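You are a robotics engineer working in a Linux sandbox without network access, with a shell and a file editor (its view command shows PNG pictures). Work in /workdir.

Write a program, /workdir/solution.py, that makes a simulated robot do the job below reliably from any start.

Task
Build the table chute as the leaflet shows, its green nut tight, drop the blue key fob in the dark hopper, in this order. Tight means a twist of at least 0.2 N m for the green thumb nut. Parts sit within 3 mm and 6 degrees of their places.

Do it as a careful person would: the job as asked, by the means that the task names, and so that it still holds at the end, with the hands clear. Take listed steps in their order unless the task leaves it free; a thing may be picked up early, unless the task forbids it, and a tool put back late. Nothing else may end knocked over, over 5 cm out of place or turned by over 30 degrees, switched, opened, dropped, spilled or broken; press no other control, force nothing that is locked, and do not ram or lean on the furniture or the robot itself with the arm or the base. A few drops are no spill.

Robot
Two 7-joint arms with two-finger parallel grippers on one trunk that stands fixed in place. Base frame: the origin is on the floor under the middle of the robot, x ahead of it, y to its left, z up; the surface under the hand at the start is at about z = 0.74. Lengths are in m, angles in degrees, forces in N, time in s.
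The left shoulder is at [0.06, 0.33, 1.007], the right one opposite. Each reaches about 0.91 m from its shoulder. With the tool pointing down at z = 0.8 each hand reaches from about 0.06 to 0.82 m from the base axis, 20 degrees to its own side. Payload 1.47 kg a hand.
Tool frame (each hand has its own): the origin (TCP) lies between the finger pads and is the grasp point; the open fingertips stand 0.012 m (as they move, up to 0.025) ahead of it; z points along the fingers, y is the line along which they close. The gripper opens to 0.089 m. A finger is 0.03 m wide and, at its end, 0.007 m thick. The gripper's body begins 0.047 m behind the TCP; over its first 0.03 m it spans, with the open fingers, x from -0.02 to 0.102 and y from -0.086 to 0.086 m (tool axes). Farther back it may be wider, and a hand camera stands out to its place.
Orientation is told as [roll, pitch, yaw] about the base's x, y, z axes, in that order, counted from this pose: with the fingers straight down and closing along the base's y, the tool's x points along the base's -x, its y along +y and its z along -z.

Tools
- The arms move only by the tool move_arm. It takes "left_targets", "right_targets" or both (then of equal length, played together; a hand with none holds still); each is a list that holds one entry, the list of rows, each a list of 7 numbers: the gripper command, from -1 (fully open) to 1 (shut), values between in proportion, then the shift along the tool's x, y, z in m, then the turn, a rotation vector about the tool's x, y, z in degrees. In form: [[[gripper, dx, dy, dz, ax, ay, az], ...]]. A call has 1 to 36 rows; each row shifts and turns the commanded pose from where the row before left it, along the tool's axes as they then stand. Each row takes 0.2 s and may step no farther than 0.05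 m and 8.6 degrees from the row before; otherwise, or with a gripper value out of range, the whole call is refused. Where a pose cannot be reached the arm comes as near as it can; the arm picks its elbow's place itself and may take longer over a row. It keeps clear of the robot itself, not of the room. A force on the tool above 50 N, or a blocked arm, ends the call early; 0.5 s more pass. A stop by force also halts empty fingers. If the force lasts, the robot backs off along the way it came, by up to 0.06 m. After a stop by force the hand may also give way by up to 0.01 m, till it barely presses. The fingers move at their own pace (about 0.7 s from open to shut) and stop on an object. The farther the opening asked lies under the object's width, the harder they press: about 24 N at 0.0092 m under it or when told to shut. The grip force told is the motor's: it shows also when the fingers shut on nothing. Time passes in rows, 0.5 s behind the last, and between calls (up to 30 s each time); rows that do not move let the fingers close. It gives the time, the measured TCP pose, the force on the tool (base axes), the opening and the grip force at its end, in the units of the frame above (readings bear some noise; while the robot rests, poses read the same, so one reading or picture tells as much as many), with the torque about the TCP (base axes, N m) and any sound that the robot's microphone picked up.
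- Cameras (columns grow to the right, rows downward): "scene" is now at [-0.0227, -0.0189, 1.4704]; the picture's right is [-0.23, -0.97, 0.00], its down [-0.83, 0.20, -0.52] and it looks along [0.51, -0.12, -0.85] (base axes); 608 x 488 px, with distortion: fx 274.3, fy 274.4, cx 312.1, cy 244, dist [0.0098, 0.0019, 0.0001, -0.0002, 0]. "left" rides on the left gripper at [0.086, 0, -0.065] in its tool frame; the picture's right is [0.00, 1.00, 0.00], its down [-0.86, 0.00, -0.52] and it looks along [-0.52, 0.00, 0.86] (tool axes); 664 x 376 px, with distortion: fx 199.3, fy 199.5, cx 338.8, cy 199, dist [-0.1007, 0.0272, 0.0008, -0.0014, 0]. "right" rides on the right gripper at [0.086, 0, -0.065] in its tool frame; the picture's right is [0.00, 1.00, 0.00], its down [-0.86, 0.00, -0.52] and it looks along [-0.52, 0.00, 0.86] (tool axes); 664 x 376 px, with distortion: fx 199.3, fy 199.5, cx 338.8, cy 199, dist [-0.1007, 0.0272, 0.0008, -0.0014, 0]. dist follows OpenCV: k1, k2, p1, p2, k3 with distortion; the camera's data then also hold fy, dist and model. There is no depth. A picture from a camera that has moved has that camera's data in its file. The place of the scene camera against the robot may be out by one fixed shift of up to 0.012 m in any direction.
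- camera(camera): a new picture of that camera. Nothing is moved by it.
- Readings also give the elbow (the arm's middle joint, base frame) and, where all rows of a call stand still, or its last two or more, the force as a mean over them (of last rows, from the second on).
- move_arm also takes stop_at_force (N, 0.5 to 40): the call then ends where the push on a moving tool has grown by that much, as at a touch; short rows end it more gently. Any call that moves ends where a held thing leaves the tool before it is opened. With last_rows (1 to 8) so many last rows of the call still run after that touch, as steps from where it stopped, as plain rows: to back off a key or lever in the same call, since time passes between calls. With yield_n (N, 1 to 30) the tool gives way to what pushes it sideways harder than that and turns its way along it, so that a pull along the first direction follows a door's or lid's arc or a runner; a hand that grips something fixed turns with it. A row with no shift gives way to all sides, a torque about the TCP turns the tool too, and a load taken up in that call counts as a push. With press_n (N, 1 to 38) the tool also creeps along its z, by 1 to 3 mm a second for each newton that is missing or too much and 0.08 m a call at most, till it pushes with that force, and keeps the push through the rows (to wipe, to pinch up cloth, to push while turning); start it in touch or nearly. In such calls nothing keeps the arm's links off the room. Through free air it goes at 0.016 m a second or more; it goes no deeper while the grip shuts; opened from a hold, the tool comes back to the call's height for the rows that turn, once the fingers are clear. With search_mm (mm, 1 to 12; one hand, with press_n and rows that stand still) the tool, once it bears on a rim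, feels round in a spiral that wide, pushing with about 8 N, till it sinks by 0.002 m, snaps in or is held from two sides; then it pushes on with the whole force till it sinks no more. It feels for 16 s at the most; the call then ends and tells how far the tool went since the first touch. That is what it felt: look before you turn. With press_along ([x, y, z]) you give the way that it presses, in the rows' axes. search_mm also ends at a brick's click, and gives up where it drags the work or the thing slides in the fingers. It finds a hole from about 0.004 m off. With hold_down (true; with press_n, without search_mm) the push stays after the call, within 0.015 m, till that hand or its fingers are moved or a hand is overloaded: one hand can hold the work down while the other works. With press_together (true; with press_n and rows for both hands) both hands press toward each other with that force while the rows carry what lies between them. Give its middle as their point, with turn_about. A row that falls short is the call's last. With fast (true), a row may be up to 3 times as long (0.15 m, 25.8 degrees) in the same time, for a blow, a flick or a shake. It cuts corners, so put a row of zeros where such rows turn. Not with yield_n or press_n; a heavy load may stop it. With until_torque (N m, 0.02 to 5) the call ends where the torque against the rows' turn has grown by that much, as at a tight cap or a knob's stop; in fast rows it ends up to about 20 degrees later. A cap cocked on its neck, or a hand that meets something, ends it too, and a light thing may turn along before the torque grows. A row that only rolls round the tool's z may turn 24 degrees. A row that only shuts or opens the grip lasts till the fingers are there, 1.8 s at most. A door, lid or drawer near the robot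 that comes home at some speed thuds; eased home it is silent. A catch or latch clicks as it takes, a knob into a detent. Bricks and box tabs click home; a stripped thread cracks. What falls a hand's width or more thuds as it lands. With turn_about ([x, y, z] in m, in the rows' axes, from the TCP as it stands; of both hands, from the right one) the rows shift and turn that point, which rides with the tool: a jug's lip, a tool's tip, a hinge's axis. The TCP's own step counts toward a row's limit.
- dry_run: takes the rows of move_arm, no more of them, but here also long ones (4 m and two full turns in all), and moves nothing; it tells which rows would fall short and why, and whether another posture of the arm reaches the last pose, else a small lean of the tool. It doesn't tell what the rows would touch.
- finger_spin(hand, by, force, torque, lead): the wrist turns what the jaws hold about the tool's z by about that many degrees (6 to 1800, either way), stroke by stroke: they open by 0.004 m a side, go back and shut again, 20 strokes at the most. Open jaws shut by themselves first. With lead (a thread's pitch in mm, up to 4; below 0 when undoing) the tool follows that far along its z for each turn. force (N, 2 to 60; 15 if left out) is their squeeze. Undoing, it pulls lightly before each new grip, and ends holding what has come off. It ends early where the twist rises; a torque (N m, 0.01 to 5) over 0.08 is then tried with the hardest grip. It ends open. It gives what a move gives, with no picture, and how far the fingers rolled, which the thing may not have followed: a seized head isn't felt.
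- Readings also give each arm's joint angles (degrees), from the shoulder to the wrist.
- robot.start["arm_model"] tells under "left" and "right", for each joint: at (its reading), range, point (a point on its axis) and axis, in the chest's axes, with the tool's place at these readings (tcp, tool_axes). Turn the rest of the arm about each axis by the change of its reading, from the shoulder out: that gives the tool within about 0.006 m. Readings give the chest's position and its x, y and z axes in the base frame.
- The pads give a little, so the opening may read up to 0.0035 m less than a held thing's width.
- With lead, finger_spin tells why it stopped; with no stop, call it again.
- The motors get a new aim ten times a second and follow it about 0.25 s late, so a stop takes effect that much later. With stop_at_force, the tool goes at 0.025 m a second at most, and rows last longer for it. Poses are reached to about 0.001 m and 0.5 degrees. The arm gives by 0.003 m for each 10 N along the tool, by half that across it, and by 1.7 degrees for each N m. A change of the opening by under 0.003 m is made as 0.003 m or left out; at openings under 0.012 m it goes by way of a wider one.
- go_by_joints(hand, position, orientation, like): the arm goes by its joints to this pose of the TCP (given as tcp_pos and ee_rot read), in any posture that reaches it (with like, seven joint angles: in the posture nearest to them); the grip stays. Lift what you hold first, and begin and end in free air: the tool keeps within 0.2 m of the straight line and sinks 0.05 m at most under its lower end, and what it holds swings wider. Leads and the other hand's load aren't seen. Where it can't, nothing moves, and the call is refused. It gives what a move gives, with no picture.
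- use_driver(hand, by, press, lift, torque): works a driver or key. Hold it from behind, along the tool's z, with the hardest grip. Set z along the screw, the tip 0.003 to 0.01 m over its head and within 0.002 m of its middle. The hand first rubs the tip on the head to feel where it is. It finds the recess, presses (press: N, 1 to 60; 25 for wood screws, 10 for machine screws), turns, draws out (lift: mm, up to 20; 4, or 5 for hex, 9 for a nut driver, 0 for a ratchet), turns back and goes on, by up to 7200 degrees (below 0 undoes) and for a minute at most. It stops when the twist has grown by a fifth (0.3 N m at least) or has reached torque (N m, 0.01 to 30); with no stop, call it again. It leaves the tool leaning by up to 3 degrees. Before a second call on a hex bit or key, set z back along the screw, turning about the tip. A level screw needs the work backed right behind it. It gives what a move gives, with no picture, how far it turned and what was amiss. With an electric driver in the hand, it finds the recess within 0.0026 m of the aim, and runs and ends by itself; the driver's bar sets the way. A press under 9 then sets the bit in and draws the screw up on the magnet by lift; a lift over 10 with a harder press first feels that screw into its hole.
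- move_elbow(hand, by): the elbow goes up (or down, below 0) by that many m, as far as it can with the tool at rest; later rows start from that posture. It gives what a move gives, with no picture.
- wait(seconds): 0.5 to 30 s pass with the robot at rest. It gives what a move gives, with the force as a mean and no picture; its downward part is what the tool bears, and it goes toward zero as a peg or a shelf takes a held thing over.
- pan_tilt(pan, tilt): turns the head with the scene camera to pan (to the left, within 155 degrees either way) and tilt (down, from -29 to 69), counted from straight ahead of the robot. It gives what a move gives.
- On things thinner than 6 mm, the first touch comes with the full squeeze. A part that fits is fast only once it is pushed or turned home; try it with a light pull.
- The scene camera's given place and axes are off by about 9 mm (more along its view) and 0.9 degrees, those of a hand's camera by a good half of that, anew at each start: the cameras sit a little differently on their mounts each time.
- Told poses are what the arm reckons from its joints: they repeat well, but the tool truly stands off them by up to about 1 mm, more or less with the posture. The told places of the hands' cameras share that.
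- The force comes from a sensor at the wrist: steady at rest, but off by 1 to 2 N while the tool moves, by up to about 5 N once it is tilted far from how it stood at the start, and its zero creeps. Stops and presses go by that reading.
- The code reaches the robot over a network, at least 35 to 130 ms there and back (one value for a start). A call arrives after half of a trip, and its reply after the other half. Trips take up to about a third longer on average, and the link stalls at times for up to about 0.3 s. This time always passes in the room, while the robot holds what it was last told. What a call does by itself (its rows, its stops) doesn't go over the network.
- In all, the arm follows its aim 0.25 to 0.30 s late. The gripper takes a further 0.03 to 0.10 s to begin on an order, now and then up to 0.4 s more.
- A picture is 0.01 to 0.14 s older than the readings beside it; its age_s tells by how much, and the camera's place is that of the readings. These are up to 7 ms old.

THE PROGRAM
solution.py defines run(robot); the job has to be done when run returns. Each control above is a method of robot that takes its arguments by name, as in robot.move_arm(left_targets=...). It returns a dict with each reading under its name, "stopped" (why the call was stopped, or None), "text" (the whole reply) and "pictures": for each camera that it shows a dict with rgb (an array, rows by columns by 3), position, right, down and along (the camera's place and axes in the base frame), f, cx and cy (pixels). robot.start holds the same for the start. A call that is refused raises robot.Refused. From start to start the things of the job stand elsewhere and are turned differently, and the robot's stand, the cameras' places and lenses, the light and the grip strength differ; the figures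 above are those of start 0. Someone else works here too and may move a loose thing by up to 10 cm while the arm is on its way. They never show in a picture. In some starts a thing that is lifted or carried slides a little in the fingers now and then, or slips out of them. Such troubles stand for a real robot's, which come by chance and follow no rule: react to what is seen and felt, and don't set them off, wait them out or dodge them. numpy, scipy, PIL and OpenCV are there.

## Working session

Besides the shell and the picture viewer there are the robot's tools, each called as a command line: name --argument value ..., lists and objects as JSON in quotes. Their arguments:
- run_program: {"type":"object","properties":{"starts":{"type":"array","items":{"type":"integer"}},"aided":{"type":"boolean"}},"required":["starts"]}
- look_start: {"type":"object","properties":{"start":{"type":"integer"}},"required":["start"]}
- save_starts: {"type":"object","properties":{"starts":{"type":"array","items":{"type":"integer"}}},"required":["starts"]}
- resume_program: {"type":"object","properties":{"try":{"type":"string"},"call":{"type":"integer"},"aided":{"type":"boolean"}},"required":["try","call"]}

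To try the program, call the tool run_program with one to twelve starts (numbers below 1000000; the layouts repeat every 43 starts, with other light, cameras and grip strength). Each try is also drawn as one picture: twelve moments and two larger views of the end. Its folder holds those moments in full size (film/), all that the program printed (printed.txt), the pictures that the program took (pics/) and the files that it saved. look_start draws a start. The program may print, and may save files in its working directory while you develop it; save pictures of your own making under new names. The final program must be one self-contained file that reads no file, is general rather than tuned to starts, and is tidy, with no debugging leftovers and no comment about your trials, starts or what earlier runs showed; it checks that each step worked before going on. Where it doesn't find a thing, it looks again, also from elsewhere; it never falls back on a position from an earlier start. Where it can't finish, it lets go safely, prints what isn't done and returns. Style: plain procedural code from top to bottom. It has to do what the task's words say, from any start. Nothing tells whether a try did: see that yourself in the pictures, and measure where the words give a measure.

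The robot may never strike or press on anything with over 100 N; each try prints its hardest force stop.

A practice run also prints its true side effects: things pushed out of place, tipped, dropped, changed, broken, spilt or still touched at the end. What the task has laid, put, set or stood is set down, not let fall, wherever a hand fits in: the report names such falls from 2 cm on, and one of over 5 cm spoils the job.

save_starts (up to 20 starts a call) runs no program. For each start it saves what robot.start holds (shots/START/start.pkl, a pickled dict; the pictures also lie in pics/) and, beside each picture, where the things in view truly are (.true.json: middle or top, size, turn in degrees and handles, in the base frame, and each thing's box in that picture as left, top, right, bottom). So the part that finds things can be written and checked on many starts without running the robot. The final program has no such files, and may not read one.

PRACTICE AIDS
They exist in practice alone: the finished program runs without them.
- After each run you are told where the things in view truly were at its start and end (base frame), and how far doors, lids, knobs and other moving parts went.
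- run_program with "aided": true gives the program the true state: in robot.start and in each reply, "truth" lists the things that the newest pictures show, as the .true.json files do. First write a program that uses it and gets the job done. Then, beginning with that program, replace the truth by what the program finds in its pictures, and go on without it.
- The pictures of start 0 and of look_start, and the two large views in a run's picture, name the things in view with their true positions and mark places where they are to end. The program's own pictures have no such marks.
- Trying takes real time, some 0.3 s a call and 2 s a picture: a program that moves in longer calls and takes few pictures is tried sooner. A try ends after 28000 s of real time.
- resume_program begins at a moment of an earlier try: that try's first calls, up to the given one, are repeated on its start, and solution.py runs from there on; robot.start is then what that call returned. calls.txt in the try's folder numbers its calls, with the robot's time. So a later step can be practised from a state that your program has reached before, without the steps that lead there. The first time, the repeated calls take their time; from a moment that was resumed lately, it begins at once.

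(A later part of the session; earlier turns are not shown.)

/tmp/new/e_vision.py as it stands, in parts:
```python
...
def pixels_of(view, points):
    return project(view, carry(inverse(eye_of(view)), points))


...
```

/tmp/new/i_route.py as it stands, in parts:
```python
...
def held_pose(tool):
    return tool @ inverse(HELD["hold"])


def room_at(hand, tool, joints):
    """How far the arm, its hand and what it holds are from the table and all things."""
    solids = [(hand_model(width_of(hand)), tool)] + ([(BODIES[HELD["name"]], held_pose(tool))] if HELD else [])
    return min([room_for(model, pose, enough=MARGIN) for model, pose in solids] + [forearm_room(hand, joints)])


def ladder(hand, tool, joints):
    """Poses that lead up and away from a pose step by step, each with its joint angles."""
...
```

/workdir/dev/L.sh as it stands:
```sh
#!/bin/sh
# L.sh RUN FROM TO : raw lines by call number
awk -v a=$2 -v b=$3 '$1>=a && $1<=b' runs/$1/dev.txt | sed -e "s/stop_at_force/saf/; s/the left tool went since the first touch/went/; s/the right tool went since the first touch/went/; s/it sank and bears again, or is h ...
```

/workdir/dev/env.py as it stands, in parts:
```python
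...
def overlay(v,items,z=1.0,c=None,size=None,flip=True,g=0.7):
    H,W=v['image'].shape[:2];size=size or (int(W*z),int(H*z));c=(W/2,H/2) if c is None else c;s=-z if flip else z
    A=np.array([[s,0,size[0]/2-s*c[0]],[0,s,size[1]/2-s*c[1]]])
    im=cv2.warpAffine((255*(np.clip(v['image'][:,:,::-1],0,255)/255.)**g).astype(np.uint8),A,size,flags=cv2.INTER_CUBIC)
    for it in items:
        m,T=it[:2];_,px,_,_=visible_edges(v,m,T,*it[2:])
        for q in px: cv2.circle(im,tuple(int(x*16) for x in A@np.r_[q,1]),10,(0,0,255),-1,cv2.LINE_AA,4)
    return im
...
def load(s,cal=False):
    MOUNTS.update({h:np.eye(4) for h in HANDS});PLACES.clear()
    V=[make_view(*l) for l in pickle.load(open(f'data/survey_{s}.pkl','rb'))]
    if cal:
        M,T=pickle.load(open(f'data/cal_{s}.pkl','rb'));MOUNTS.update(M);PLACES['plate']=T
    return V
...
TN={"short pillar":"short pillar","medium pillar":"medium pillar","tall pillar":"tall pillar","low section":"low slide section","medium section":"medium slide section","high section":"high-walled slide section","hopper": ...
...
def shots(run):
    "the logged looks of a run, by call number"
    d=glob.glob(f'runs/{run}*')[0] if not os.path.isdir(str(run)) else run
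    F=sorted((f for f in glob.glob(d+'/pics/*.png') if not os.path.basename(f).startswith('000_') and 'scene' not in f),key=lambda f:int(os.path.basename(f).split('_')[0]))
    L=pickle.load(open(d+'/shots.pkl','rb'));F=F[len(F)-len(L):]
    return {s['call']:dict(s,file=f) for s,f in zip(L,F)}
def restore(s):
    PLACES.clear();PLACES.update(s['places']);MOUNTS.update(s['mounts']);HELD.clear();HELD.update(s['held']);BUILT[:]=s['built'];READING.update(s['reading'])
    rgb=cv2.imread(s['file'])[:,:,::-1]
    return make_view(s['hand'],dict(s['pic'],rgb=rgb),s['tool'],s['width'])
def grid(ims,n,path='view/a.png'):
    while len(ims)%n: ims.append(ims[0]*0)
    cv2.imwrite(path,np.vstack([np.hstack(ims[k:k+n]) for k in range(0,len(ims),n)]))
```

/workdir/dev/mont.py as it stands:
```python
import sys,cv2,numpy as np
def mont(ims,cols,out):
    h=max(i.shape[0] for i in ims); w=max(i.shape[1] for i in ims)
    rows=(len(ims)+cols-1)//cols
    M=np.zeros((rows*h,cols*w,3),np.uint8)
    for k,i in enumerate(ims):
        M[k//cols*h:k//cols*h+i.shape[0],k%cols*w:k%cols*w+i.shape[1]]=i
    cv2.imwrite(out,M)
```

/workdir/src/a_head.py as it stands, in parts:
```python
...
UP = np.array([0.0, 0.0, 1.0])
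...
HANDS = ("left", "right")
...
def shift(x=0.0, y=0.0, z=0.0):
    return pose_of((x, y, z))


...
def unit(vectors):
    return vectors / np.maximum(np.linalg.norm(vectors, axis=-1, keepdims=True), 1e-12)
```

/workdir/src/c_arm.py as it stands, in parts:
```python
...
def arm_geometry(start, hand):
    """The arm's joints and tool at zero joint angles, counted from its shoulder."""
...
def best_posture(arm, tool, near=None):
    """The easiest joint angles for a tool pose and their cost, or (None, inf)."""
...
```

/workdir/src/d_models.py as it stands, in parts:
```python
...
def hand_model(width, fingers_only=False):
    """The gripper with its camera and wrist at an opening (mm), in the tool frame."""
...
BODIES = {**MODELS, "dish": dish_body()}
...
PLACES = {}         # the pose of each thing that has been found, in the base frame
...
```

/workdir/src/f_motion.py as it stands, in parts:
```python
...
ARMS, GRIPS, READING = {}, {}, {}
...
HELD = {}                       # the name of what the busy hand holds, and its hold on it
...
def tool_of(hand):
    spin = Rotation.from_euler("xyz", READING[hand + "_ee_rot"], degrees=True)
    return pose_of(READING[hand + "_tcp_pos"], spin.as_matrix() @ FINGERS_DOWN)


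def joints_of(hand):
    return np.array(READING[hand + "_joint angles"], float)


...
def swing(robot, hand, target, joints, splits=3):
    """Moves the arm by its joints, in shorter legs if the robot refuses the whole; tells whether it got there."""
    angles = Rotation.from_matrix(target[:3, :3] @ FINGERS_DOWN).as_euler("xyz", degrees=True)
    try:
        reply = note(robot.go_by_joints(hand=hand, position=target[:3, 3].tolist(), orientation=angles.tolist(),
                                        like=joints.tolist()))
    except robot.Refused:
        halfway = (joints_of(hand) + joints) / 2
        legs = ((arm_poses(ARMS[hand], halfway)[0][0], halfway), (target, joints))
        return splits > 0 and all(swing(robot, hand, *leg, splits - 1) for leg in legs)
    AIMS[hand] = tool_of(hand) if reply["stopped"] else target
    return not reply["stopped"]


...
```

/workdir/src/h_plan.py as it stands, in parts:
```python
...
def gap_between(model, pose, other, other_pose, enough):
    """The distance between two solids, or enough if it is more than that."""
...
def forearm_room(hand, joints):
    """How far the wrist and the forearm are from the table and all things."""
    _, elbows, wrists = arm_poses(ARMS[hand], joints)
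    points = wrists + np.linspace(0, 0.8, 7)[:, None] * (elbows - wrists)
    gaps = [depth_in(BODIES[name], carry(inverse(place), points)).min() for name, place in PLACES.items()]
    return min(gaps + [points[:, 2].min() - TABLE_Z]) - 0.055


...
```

```bash
cd /workdir; dev/L.sh 019_start4 488 500 330; echo; dev/L.sh 019_start17 356 372 220
```

```text
 488 1109.9 .look right 
 488 1109.9 = follow True nut[-0. -0. -0. 0. 0. 0.] sup 0.86 
 489 1109.9 mv r 3 {saf: 5} [572.1 -34.2 808.6] F [-0.4 -0.5 -0.6] w47.2 {stops so far: 1, the hardest at 58 N}
 490 1112.6 .look right 
 490 1112.6 = follow True nut[ 0. 0.1 -0. -0. 0. 0. ] sup 0.75 
 491 1112.6 mv r 3 {saf: 5} [576.9 -28.4 769. ] F [-0.4 -0.4 -0.6] w47.2 {stops so far: 1, the hardest at 58 N}
 492 1115.3 mv r 1 [576.8 -28.5 769.1] F [-0.4 -0.5 -0.6] w27.3 {stops so far: 1, the hardest at 58 N}
 493 1116.6 mv r 2 {saf: 15} [577. -28.9 809.1] F [-0.6 -0.3 -0.7] M0.00 nut 44.0 0.787 w27.3 {stops so far: 1, the hardest at 58 N}
 494 1119.1 mv r 1 [576.9 -28.9 808.8] F [-0.4 -0.2 -0.8] M0.00 nut 44.0 0.787 w27.3 {stops so far: 1, the hardest at 58 N}
 494 1120.0 = take held 
 494 1120.0 put <nut right c4.6 w27 tilt 10/10 cam 45/60 open 47/39>
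 495 1120.0 mv r 10 [ 576.8 -29.2 1169.8] F [-0.4 -0.3 -0.5] M0.00 nut 44.0 1.148 w27.3 {stops so far: 1, the hardest at 58 N}
 496 1123.9 gj r dt2.5 dq72 off0 [ 334.9 -44.5 1074.9] F [-0.9 -0.3 -0.7] M-0.04 nut -57.0 1.067 w27.3 {stops so far: 1, the hardest at 58 N}
 497 1126.4 #MOVED short pillar [0.453, -0.036, 0.781] 99.0 -> [0.486, -0.032, 0.772] 97.0 62
 497 1126.4 mv r 8 [347.4 5.5 874.3] F [-2.2 2.4 -2.1] M0.19 nut -52.0 0.866 w27.3 row 8: the force on the tool passed its limit at 50 N (the readings are from after the stop) {the right wrist leant on something, up to 75 N: , stops so far: 2, the hardest at 58 N}
 498 1128.6 #MOVED short pillar [0.486, -0.032, 0.772] 97.0 -> [0.481, -0.033, 0.758] 97.0 90
 498 1128.6 mv r 7 [360.5 -23.9 871.8] F [-3. 1. 1.1] M0.23 nut -45.0 0.862 w27.3 row 3: the force on the tool passed its limit at 94 N (the readings are from after the stop) {the right wrist leant on something, up to 84 N: , hardest press of base, trunk or arm so far: 65 N, stops so far: 3, the hardest at 94 N}
 499 1130.4 mv r 6 [ 317.2 -82.4 1019.1] F [-1.1 -0.5 -0.8] M-0.01 nut -42.0 1.009 w27.3 {the right wrist leant on something, up to 84 N: , hardest press of base, trunk or arm so far: 65 N, stops so far: 3, the hardest at 94 N}
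 500 1134.2 gj r dt2.2 dq42 off1 [ 258.6 -64.2 1052.6] F [-0.7 -0.2 -0.8] M-0.03 nut 70.0 1.045 w27.3 {hardest press of base, trunk or arm so far: 65 N, stops so far: 3, the hardest at 94 N}

 356 769.5 mv l 2 {saf: 15} [ 670.3 63.8 1026.4] F [-0.3 0.5 0.1] M0.00 nut 48.0 1.005 w26.7 
 356 771.1 = goal_for_held <nut left c1.2 w27 tilt 10/10 cam -90/0 open 47/47> TABLE [445.5 95.7 740. ] 
 357 771.1 mv l 2 [ 670.6 63.8 1067.6] F [-0.4 0.7 -0.2] M0.01 nut 48.0 1.046 w26.7 
 358 773.2 gj l dt3.2 dq117 off1 [ 398.1 131.1 1016.4] F [-0.2 0.1 0. ] M0.01 nut -72.0 0.995 w26.7 
 359 776.4 mv l 7 [449.5 96.4 828.3] F [-0.3 0.7 -0.2] M0.01 nut -72.0 0.807 w26.7 
 360 778.4 mv l 2 {saf: 6} [450. 95.8 788.3] F [-0.4 0.5 0.3] M0.01 nut -72.0 0.767 w26.7 
 361 780.8 mv l 1 [450. 95.8 788.5] F [-0.2 0.7 0.1] M0.02 nut -72.0 0.767 w26.7 
 362 781.6 .look left held err [-2.5 -0.6 -0.9] yaw -72.0 tilt 180
 362 781.6 = has_slid False held[ 0.1 -0.1 -0. 0. 0. 0. ] 
 363 781.6 mv l 2 {saf: 4} [450. 95.8 778.1] F [-0.3 0.4 0. ] M0.02 nut -72.0 0.757 w26.7 
 364 783.0 mv l 7 {saf: 4} [450.3 95.8 768.3] F [-0.1 0.8 0.4] M0.03 nut -72.0 0.747 w26.7 row 6: touch 
 365 784.7 mv l 2 [450.4 95.7 768.3] F [-0.5 0.5 0.1] w26.7 
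 366 785.8 mv l 1 [450.4 95.7 768.3] F [-0.2 0.6 0.3] w46.9 
 367 787.0 mv l 3 {saf: 8} [463.6 95.8 847.3] F [-0.4 0.4 0. ] w46.9 
 367 791.0 = put again cpu3
 367 791.0 = next_move <nut left c6.6 w27 tilt 10/10 cam -30/-60 open 47/39> cpu13
 367 791.0 take <nut left c6.6 w27 tilt 10/10 cam -30/-60 open 47/39>
 368 791.0 mv l 1 [463.5 95.8 847.1] F [-0.4 0.7 0.1] w46.9 
 368 804.8 = take again 
 368 804.8 = next_move <nut left c6.6 w27 tilt 10/10 cam 105/-60 open 47/39> cpu13
 368 804.8 take <nut left c6.6 w27 tilt 10/10 cam 105/-60 open 47/39>
 369 804.8 mv l 1 [463.5 95.8 847.1] F [-0.5 0.6 -0.3] w46.9 
 369 819.1 = take again 
 369 819.1 = next_move <nut left c6.7 w27 tilt 10/10 cam -60/-60 open 47/39> cpu13
 369 819.1 take <nut left c6.7 w27 tilt 10/10 cam -60/-60 open 47/39>
 370 819.1 mv l 1 [463.5 95.8 847.1] F [-0.4 0.5 -0.2] w46.9 
 370 833.2 = take again 
 370 833.2 = next_move <nut left c6.7 w27 tilt 10/10 cam 75/-60 open 47/39> cpu13
 370 833.2 take <nut left c6.7 w27 tilt 10/10 cam 75/-60 open 47/39>
 371 833.2 mv l 1 [463.5 95.8 847.1] F [-0.4 0.5 0.1] w46.9 
 371 846.8 = take again 
 371 846.8 = next_move <nut left c6.7 w27 tilt 10/10 cam -90/-60 open 47/39> cpu13
 371 846.8 take <nut left c6.7 w27 tilt 10/10 cam -90/-60 open 47/39>
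 372 846.8 mv l 1 [463.5 95.8 847.1] F [-0.5 0.6 0.2] w46.9 
 372 860.6 = take again 
 372 860.6 = next_move <nut left c6.7 w27 tilt 10/10 cam 180/-60 open 47/39> cpu13
 372 860.6 take <nut left c6.7 w27 tilt 10/10 cam 180/-60 open 47/39>
```

```bash
cd /workdir; cat dev/env.py dev/ed.py; cat dev/t12.py; grep -n 'go_by_joints\|move_arm' runs/019_start17/dev.txt | sed -n '/ 35[0-9] /p' | head -3; cat runs/019_start17/calls.txt | sed -n '365,372p'
```

```text
import sys,os,pickle,time,glob,json
os.environ.setdefault('OMP_NUM_THREADS','1');os.environ.setdefault('OPENBLAS_NUM_THREADS','1')
sys.path.insert(0,'/workdir/dev')
for _f in sorted(glob.glob('/workdir/src/*.py')): exec(compile(open(_f).read(),_f,'exec'))
from mont import mont
np.set_printoptions(precision=3,suppress=True,linewidth=170)
cv2.setNumThreads(1)
def truth(s):
    D={}
    for f in glob.glob(f'/workdir/shots/{s%43}/pics/*.true.json'):
        for t in json.load(open(f))['things']: D[t['name']+('T' if 'top' in t else '')]=t
    return D
def overlay(v,items,z=1.0,c=None,size=None,flip=True,g=0.7):
    H,W=v['image'].shape[:2];size=size or (int(W*z),int(H*z));c=(W/2,H/2) if c is None else c;s=-z if flip else z
    A=np.array([[s,0,size[0]/2-s*c[0]],[0,s,size[1]/2-s*c[1]]])
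    im=cv2.warpAffine((255*(np.clip(v['image'][:,:,::-1],0,255)/255.)**g).astype(np.uint8),A,size,flags=cv2.INTER_CUBIC)
    for it in items:
        m,T=it[:2];_,px,_,_=visible_edges(v,m,T,*it[2:])
        for q in px: cv2.circle(im,tuple(int(x*16) for x in A@np.r_[q,1]),10,(0,0,255),-1,cv2.LINE_AA,4)
    return im
import multiprocessing as mp
plates=pickle.load(open('dev/plates.pkl','rb'))
def load(s,cal=False):
    MOUNTS.update({h:np.eye(4) for h in HANDS});PLACES.clear()
    V=[make_view(*l) for l in pickle.load(open(f'data/survey_{s}.pkl','rb'))]
    if cal:
        M,T=pickle.load(open(f'data/cal_{s}.pkl','rb'));MOUNTS.update(M);PLACES['plate']=T
    return V
SS=sorted(int(f.split('_')[1][:-4]) for f in glob.glob('data/survey_*'))
TN={"short pillar":"short pillar","medium pillar":"medium pillar","tall pillar":"tall pillar","low section":"low slide section","medium section":"medium slide section","high section":"high-walled slide section","hopper":"dark hopper","nut":"green thumb nut","guard":"orange dish guard","sign":"green sign","fob":"blue key fob","dish":"clear dish","print board":"print board","pillar board":"pillar board","leaflet":"chute leaflet"}
def err(s,n,T):
    t=truth(s).get(TN.get(n))
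    if t is None: return '?'
    return '%s %d'%(','.join(map(str,((carry(T,MODELS[n]['middle'])-t['centre'])*1000).round().astype(int))),(heading(T)-t['yaw']+180)%360-180)
def pmap(f,L):
    with mp.Pool(2) as P:
        for o in P.imap(f,L): print(o,flush=True)
def true_scene(s):
    "PLACES from the truth files, else from the survey"
    st=pickle.load(open(f'shots/{s}/start.pkl','rb'))
    for h in HANDS: ARMS[h]=arm_geometry(st,h);GRIPS[h]=OPEN
    note(st);PLACES.clear()
    if os.path.exists(f'data/pl_{s}.pkl'): PLACES.update(pickle.load(open(f'data/pl_{s}.pkl','rb')))
    else: return False
    return True
def desc(m,pose):
    if m is None: return 'NONE'
    a,b=pose@m['hold'],m['goal']@m['hold']
    return '%s c%.1f w%.0f tilt %.0f/%.0f cam %.0f/%.0f open %.0f/%.0f'%(m['hand'][0],m['cost'],m['width'],tilt_of(a),tilt_of(b),heading(a),heading(b),m['coming'][0],m['going'][0])+('' if m.get('home',1) else ' TABLE %s'%m['goal'][:3,3].round(2))
def shots(run):
    "the logged looks of a run, by call number"
    d=glob.glob(f'runs/{run}*')[0] if not os.path.isdir(str(run)) else run
    F=sorted((f for f in glob.glob(d+'/pics/*.png') if not os.path.basename(f).startswith('000_') and 'scene' not in f),key=lambda f:int(os.path.basename(f).split('_')[0]))
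    L=pickle.load(open(d+'/shots.pkl','rb'));F=F[len(F)-len(L):]
    return {s['call']:dict(s,file=f) for s,f in zip(L,F)}
def restore(s):
    PLACES.clear();PLACES.update(s['places']);MOUNTS.update(s['mounts']);HELD.clear();HELD.update(s['held']);BUILT[:]=s['built'];READING.update(s['reading'])
    rgb=cv2.imread(s['file'])[:,:,::-1]
    return make_view(s['hand'],dict(s['pic'],rgb=rgb),s['tool'],s['width'])
def grid(ims,n,path='view/a.png'):
    while len(ims)%n: ims.append(ims[0]*0)
    cv2.imwrite(path,np.vstack([np.hstack(ims[k:k+n]) for k in range(0,len(ims),n)]))
def edit(p,*pairs):
    s=open(p).read()
    for a,b in pairs:
        assert a in s,(p,a)
        s=s.replace(a,b)
    open(p,'w').write(s)
def cut(p,a,b,new=''):
    s=open(p).read();i=s.index(a);j=s.index(b,i+1) if b else len(s)
    open(p,'w').write(s[:i]+new+s[j:])
"t12.py RUN NAME CALL... : the close search on these logged looks"
exec(open('dev/env.py').read())
S=shots(sys.argv[1]);name=sys.argv[2];cs=list(map(int,sys.argv[3:]))
if len(cs)==1: cs=[c for c in sorted(S) if c>=cs[0]][:4]
V=[restore(S[c]) for c in cs];restore(S[cs[0]])
tr=[t for c in cs for t in S[c]['truth'] or [] if t['name']==TN[name] and 'centre' in t][:1]
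near=middle_of(name) if name in PLACES and not os.environ.get('TRUE') else np.array(tr[0]['centre'])
print('near',near,tr);t=time.time()
for f in ('sightings','leaning_sightings'):
    def g(*a,_f=globals()[f],_n=f):
        t=time.time();r=_f(*a);r2=sorted(r,key=lambda e:-e[0])[:3]
        print(_n,'%.0fs'%(time.time()-t),' | '.join('%.2f %s %s'%(b,middle_of(name,p),p[2,:3].round(2)) for b,p in r2));return r
    globals()[f]=g
ok=find_again(name,V,near);print(ok,time.time()-t)
ims=[]
for v in V:
    c=np.array(tr[0]['centre']) if tr else near
    ims.append(overlay(v,[(MODELS[name],PLACES[name],blockers_for(name))] if ok else [],float(os.environ.get('Z',2.5)),pixels_of(v,c[None])[0],(300,260)))
if ok: print(middle_of(name),PLACES[name][:3,:3].T)
grid(ims,4)
497: 350  755.8      .move_arm l 8 {'stop_at_force': 4}  [ 670.4   66.7 1013. ] F [-0.8  0.6  0.7] M0.01 nut 48.0 0.992 w26.7 row 5: touch  
498: 351  757.3      .move_arm l 4 {'stop_at_force': 3}  [ 670.4   66.5 1017.4] F [-0.3  0.7  0.2] M0.00 nut 48.0 0.996 w26.7   
499: 352  758.7      .move_arm l 4 {'stop_at_force': 4}  [ 670.2   66.4 1012.9] F [-0.5  0.5  0.1] M0.01 nut 48.0 0.992 w26.7   
365 846.8 s move_arm
366 860.6 s move_arm
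367 874.4 s move_arm
368 888.6 s move_arm
369 919.6 s move_arm
370 924.1 s move_arm
371 943.4 s move_arm
372 949.2 s move_arm
```

```bash
cd /workdir; cat > dev/t14.py <<'EOF'
exec(open('dev/env.py').read())
S=shots('019_start17');s=S[362];restore(s)
st=pickle.load(open('shots/17/start.pkl','rb'))
for h in HANDS: ARMS[h]=arm_geometry(st,h)
print(joints_of('left'),tool_of('left'))
PLACES['nut']=held_pose(tool_of('left'));PLACES['nut'][2,3]=0.74;HELD.clear()
T=tool_of('left').copy();T[:3,3]=(0.4635,0.0958,0.8471)
READING['left_grip_width']=0.047
j,c=best_posture(ARMS['left'],T,joints_of('left'));print(j,c)
print({n:round(gap_between(hand_model(47),T,BODIES[n],p,0.05),4) for n,p in PLACES.items()},forearm_room('left',j))
for p,q in ladder('left',T,j): print(p[:3,3],q,room_at('left',p,q))
print(PLACES['plate'][:3,3],PLACES['hopper'][:3,3])
inward = unit((ARMS['left']["shoulder"] - T[:3, 3]) * (1, 1, 0))
for way in (UP, -T[:3, 2], UP + inward, UP - inward, inward):
    step=0.04*unit(way);q,c=best_posture(ARMS['left'],shift(*step)@T,j);print(way,q,c,q is not None and [room_at('left',shift(*step*sh)@T,q) for sh in (.3,.65,1)])
EOF
python3 dev/t14.py; grep -n 'joint' runs/019_start17/printed.txt | head -3
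```

```text
[ 11.7  20.1  17.9 123.   -1.7  46.7  30.4] [[ 0.984  0.003 -0.175  0.45 ]
 [ 0.003 -1.     0.001  0.096]
 [-0.175 -0.002 -0.985  0.788]
 [ 0.     0.     0.     1.   ]]
[ 14.929  15.1    13.938 117.96    1.411  56.281  28.   ] 0.1157090069570175
{'plate': 0.05, 'leaflet': 0.05, 'print board': 0.05, 'fob': 0.05, 'sign': 0.05, 'pillar board': 0.05, 'tall pillar': 0.05, 'medium pillar': 0.05, 'guard': 0.05, 'high section': 0.05, 'medium section': 0.05, 'hopper': np.float64(0.0085), 'low section': np.float64(0.0216), 'dish': np.float64(0.0324), 'short pillar': np.float64(0.0236), 'nut': 0.05} 0.04086451175520465
[0.464 0.096 0.847] [ 14.929  15.1    13.938 117.96    1.411  56.281  28.   ] 0.008488707710287351
[0.439 0.11  0.875] [ 19.392   7.325   8.83  122.716   4.176  59.056  26.   ] 0.008179992780224325
[ 0.59  -0.165  0.74 ] [0.59  0.063 0.962]
[0. 0. 1.] [ 13.251  11.6    15.638 115.432   1.905  62.293  28.   ] 0.09405406345419524 [np.float64(0.010261073041066701), np.float64(0.004808933712148189), np.float64(-0.003584631161207469)]
[ 0.175 -0.001  0.985] [ 23.     12.391   4.977 113.97    4.04   62.71   26.   ] 0.09829539724580631 [np.float64(0.009203755664979867), np.float64(0.002819349640687141), np.float64(-0.0035421226664420213)]
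[-0.865  0.502  1.   ] [ 19.392   7.325   8.83  122.716   4.176  59.056  26.   ] 0.0865776706470742 [np.float64(0.013146423684621282), np.float64(0.01214775077618914), np.float64(0.008179992780224325)]
[ 0.865 -0.502  1.   ] [ 18.657  17.343  10.401 109.388   1.929  62.444  28.   ] 0.08677924215028077 [np.float64(0.0062657206149522755), np.float64(-0.00028653819400845104), np.float64(-0.0033573472258544707)]
[-0.865  0.502  0.   ] [ 16.522   8.168  11.735 127.043   3.775  53.956  26.   ] 0.09856959357099682 [np.float64(0.017609418831034784), np.float64(0.016317907866732595), np.float64(0.015632363531020196)]
```

```bash
cd /workdir; cat >> dev/t14.py <<'EOF'
T,j=ladder('left',T,j)[-1]
print({n:round(gap_between(hand_model(47),T,BODIES[n],p,0.05),4) for n,p in PLACES.items()})
for way in (UP, -T[:3, 2], UP + inward, UP - inward, inward,np.cross(UP,inward),-np.cross(UP,inward)):
    step=0.04*unit(way);q,c=best_posture(ARMS['left'],shift(*step)@T,j);print(way,q,c,q is not None and [round(room_at('left',shift(*step*sh)@T,q),4) for sh in (.3,.65,1)])
EOF
python3 dev/t14.py | tail -8
```

```text
{'plate': 0.05, 'leaflet': 0.05, 'print board': 0.05, 'fob': 0.05, 'sign': 0.05, 'pillar board': 0.05, 'tall pillar': 0.05, 'medium pillar': 0.05, 'guard': 0.05, 'high section': 0.05, 'medium section': 0.05, 'hopper': np.float64(0.0082), 'low section': np.float64(0.037), 'dish': 0.05, 'short pillar': np.float64(0.0439), 'nut': 0.05}
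[0. 0. 1.] [ 21.036   4.103   6.991 119.536   4.59   65.422  26.   ] 0.060361640474303556 [np.float64(0.0045), np.float64(0.0033), np.float64(0.0006)]
[ 0.175 -0.001  0.985] [ 17.834   5.321   9.926 118.202   4.082  65.592  26.   ] 0.06782080234055197 [np.float64(0.0032), np.float64(0.0026), np.float64(-0.0017)]
[-0.865  0.502  1.   ] [-55.775  -1.4    83.247 126.613   6.702  62.742  24.   ] 5.221056546289924 [np.float64(0.0075), np.float64(0.0125), np.float64(0.0175)]
[ 0.865 -0.502  1.   ] [ 25.719   9.985   2.426 114.099   4.71   64.954  26.   ] 0.0947539059632701 [np.float64(0.0051), np.float64(-0.006), np.float64(-0.01)]
[-0.865  0.502  0.   ] [-52.786   1.446  80.825 131.337   3.869  57.442  26.   ] 4.862413538985118 [np.float64(0.0116), np.float64(0.0163), 0.02]
[-0.502 -0.865  0.   ] [ 27.328   7.289   5.706 122.78    5.519  58.61   30.   ] 0.07962484185293991 [np.float64(0.0108), np.float64(0.0127), np.float64(0.0185)]
[ 0.502  0.865 -0.   ] [ 12.739   7.95   10.702 121.904   2.866  59.614  22.   ] 0.060883595602196014 [np.float64(0.0092), np.float64(0.0131), 0.02]
```

```bash
cd /workdir; cat > dev/t15.py <<'EOF'
exec(open('dev/env.py').read())
ims=[]
for run in sys.argv[1:]:
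    S=shots(run);got={}
    for c,s in S.items():
        t=[t for t in s['truth'] or [] if t['name']==TN['nut'] and 'centre' in t]
        if not t or s['held']: continue
        t=t[0];d=np.linalg.norm(np.array(s['pic']['position'])-t['centre'])
        if t['centre'][2]<0.8: got.setdefault(round(t['tilt']/90),[]).append((d,c,t))
    for k,L in sorted(got.items()):
        L.sort(key=lambda e:e[0])
        for d,c,t in L[:1]+[e for e in L if e[0]>0.2][:1]:
            v=restore(S[c]);im=overlay(v,[],d*40,pixels_of(v,np.array([t['centre']]))[0],(260,260),g=0.8)
            cv2.putText(im,'%s %d t%d d%.2f'%(run[4:],c,t['tilt'],d),(2,14),0,0.45,(0,0,255),1);ims.append(im)
grid(ims,6)
EOF
python3 dev/t15.py 019_start9 019_start17 019_start22 019_start4
```

```text
(no output)
```

View /workdir/view/a.png

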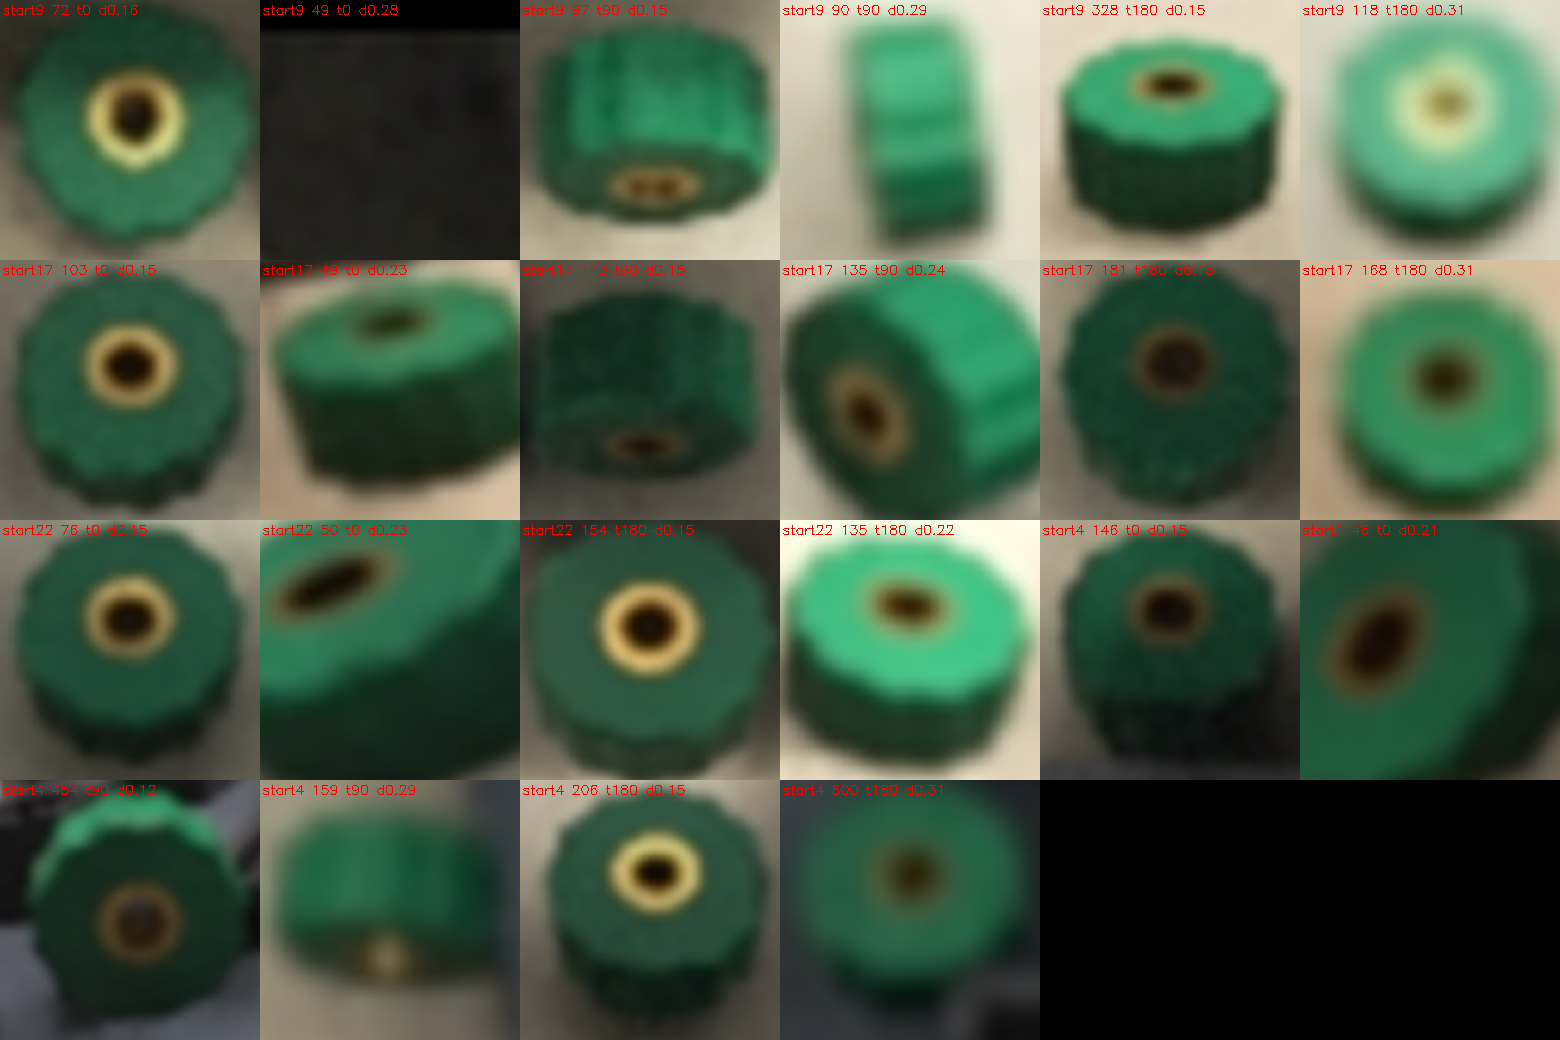

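```bash
cd /workdir; for r in 9 22 17; do echo == $r; grep -n -E 'start_thread|tighten' runs/019_start$r/dev.txt | cut -c1-80 | tr '\n' ';' | sed 's/  */ /g'; echo; done; dev/L.sh 019_start17 262 276 200
```

```text
== 9
211: 146 322.5 = start_thread False ;230: 159 347.1 = start_thread False ;247: 172 370.9 = start_thread False ;299: 211 456.6 = start_thread False ;318: 224 480.4 = start_thread False ;338: 238 507.3 = start_thread False ;390: 275 588.3 = start_thread False ;438: 311 668.4 = start_thread False ;490: 349 750.0 = start_thread False ;508: 360 780.8 = start_thread True ;509: 360 780.8 tighten <nut left c10.4 w27 tilt 30/30 cam 30/-150 open 47/4;933: 774 1425.8 = tighten False cpu1;
== 22
259: 170 346.1 = start_thread False ;278: 183 365.8 = start_thread False ;297: 196 384.4 = start_thread False ;350: 233 459.8 = start_thread False ;370: 246 481.8 = start_thread True ;371: 246 481.8 tighten <nut right c3.0 w27 tilt 10/10 cam 15/30 open 47/47>;628: 449 890.6 = tighten False ;
== 17
289: 198 461.7 = start_thread False ;306: 211 486.5 = start_thread False ;325: 224 506.8 = start_thread False ;376: 261 583.2 = start_thread False ;397: 275 608.6 = start_thread False ;461: 321 711.5 = start_thread False ;485: 341 745.1 = start_thread False ;503: 355 769.5 = start_thread False ;
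 262 583.2 mv l 2 {saf: 15} [ 668.5 64.1 1026.3] F [0.1 0.4 0.1] M-0.01 nut 76.0 1.004 w26.4 
 262 584.8 = goal_for_held <nut left c4.9 w27 tilt 10/10 cam -75/120 open 47/39> 
 263 584.8 mv l 2 [ 668.4 64.5 1067.7] F [0. 0.5 0.4] M-0.01 nut 76.0 1.045 w26.4 
 264 586.6 gj l dt1.6 dq41 off1 [ 666.9 72.3 1104.7] F [0.1 0.5 0.2] M-0.02 nut 46.0 1.082 w26.4 
 265 588.2 mv l 2 [ 670.5 66.2 1065.8] F [0.2 0.6 0.3] M-0.01 nut 46.0 1.043 w26.4 
 266 589.4 mv l 2 {saf: 6} [ 670.3 66.1 1025.9] F [0.1 0.7 0. ] M-0.01 nut 46.0 1.004 w26.4 
 267 591.8 mv l 1 [ 670.3 66.1 1025.7] F [0. 0.6 0.2] M-0.01 nut 46.0 1.003 w26.4 
 268 592.6 .look left held err [0.5 0. 0.1] yaw 46.0 tilt 180
 268 592.6 = has_slid False held[-0.2 0.2 0. 0. 0. -0. ] 
 268 592.6 = plate_offset [ 0.9 -0.5 -0. ] y-0 
 269 592.6 mv l 2 {saf: 4} [ 671.1 64.9 1019.7] F [0. 0.4 0.3] M0.00 nut 46.0 0.997 w26.4 
 270 593.9 #MOVED dark hopper [0.617, 0.062, 0.981] -90.0 -> [0.618, 0.062, 0.984] -90.0 0
 270 593.9 mv l 8 {saf: 4} [ 671.1 64.9 1005.5] F [0. 0.6 1.4] M0.00 nut 46.0 0.983 w26.4 row 8: touch 
 271 596.0 #MOVED dark hopper [0.618, 0.062, 0.984] -90.0 -> [0.617, 0.062, 0.981] -90.0 4
 271 596.0 mv l 4 {saf: 3} [ 671.4 65. 1010.4] F [-0.1 0.6 0. ] M-0.01 nut 46.0 0.988 w26.4 
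 272 597.4 #MOVED dark hopper [0.617, 0.062, 0.981] -90.0 -> [0.618, 0.062, 0.984] -90.0 0
 272 597.4 mv l 4 {saf: 4} [ 671.3 64.9 1005.4] F [0.2 0.5 1.7] M0.00 nut 46.0 0.983 w26.4 
 273 599.6 mv l 5 {press_n: 8, search_mm: 7} [ 669.6 65.4 1005.6] F [ 0.9 -0.1 1.5] M-0.01 nut 46.0 0.983 w26.4 row 5: sank {went: [-0.0014, 0.0005, 0.0001]}
 274 605.8 mv l 4 {saf: 3} [ 669.7 65.4 1011.4] F [0.1 0.6 0.1] M-0.01 nut 46.0 0.989 w26.4 
 275 607.2 mv l 4 {saf: 4} [ 669.4 65.4 1006.9] F [0.4 0.3 0.4] M-0.02 nut 46.0 0.984 w26.4 
 275 608.6 = start_thread False 
 276 608.6 mv l 2 {saf: 15} [ 669.3 66. 1026.7] F [-0.1 0.5 -0.1] M-0.01 nut 46.0 1.004 w26.4 
 276 610.2 = goal_for_held <nut left c5.2 w27 tilt 10/10 cam -75/-150 open 47/47> 
```

```bash
cd /workdir; for r in 9 22 17; do echo == $r; grep -E "saf|stop_at_force': (4|3)\}|search_mm|start_thread|= plate_offset" runs/019_start$r/dev.txt | grep -E ' nut |start_thread' | awk '/start_thread/{print "  ->",$5;next}{for(i=1;i<=NF;i++) if($i=="nut") printf "%s%s ",$(i+2),($0~/touch/?"T":($0~/search/?"S":""))}' | tail -12 | cut -c1-250; done; grep -l 'start_thread True' runs/01[0-8]*/dev.txt | while read f; do echo $f; grep -B6 'start_thread' $f | grep ' nut ' | awk '{for(i=1;i<=NF;i++) if($i=="nut") printf "%s%s ",$(i+2),($0~/touch/?"T":($0~/search/?"S":""))}'; echo; done
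```

```text
== 9
0.765 0.755T 0.997 0.991T 0.996 0.991 0.983T 0.988 0.984   -> False
0.997 0.983T 0.988 0.984 0.983T 0.989 0.984   -> False
0.997 0.989T 0.996 0.991 0.983T 0.989 0.984   -> False
0.757 0.747T 0.997 0.983T 0.987 0.983 0.983T 0.989 0.984   -> False
0.997 0.983T 0.988 0.983 0.983T 0.989 0.985   -> False
0.997 0.983T 0.988 0.984 0.983T 0.989 0.984   -> False
0.757 0.747T 0.997 0.983T 0.988 0.984 0.983T 0.989 0.984   -> False
0.757 0.747T 0.997 0.991T 0.995 0.991 0.983T 0.989 0.984   -> False
0.756 0.747T 0.998 0.983T 0.988 0.984 0.983T 0.989 0.984   -> False
0.997 0.983T 0.988 0.983 0.983T 0.983T 0.983   -> True
== 22
0.997 0.991T 0.996 0.991 0.983T 0.989 0.985   -> False
0.997 0.991T 0.996 0.991 0.983T 0.989 0.985   -> False
0.997 0.991T 0.995 0.991 0.983T 0.989 0.985   -> False
0.756 0.747T 0.998 0.983T 0.988 0.983 0.983T 0.989 0.985   -> False
0.997 0.983T 0.988 0.983 0.983T 0.985T 0.984   -> True
== 17
0.765 0.755T 0.997 0.983T 0.987 0.983 0.983T 0.989 0.985   -> False
0.998 0.99T 0.995 0.991 0.983T 0.989 0.984   -> False
0.998 0.991T 0.996 0.991 0.983T 0.989 0.984   -> False
0.757 0.747T 0.997 0.983T 0.988 0.984 0.983T 0.989 0.985   -> False
0.997 0.983T 0.988 0.983 0.983T 0.989 0.984   -> False
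0.984T 0.997 0.984T 0.988 0.984 0.983T 0.988 0.984   -> False
0.998 0.983T 0.988 0.984 0.983T 0.989 0.984   -> False
0.998 0.992T 0.996 0.992 0.983T 0.989 0.985   -> False
0.757 0.747T 
runs/016_start0/dev.txt
0.997 0.989T 0.989T 0.989 
runs/016_start1/dev.txt
0.991T 0.997 0.991 0.989T 0.989T 0.989 
runs/018_start11/dev.txt
0.991T 0.997 0.991 0.989T 0.989T 0.989 
runs/018_start14/dev.txt
1.001 0.989T 0.989T 0.989 
runs/018_start2/dev.txt
0.998 0.989T 0.989T 0.989 
```

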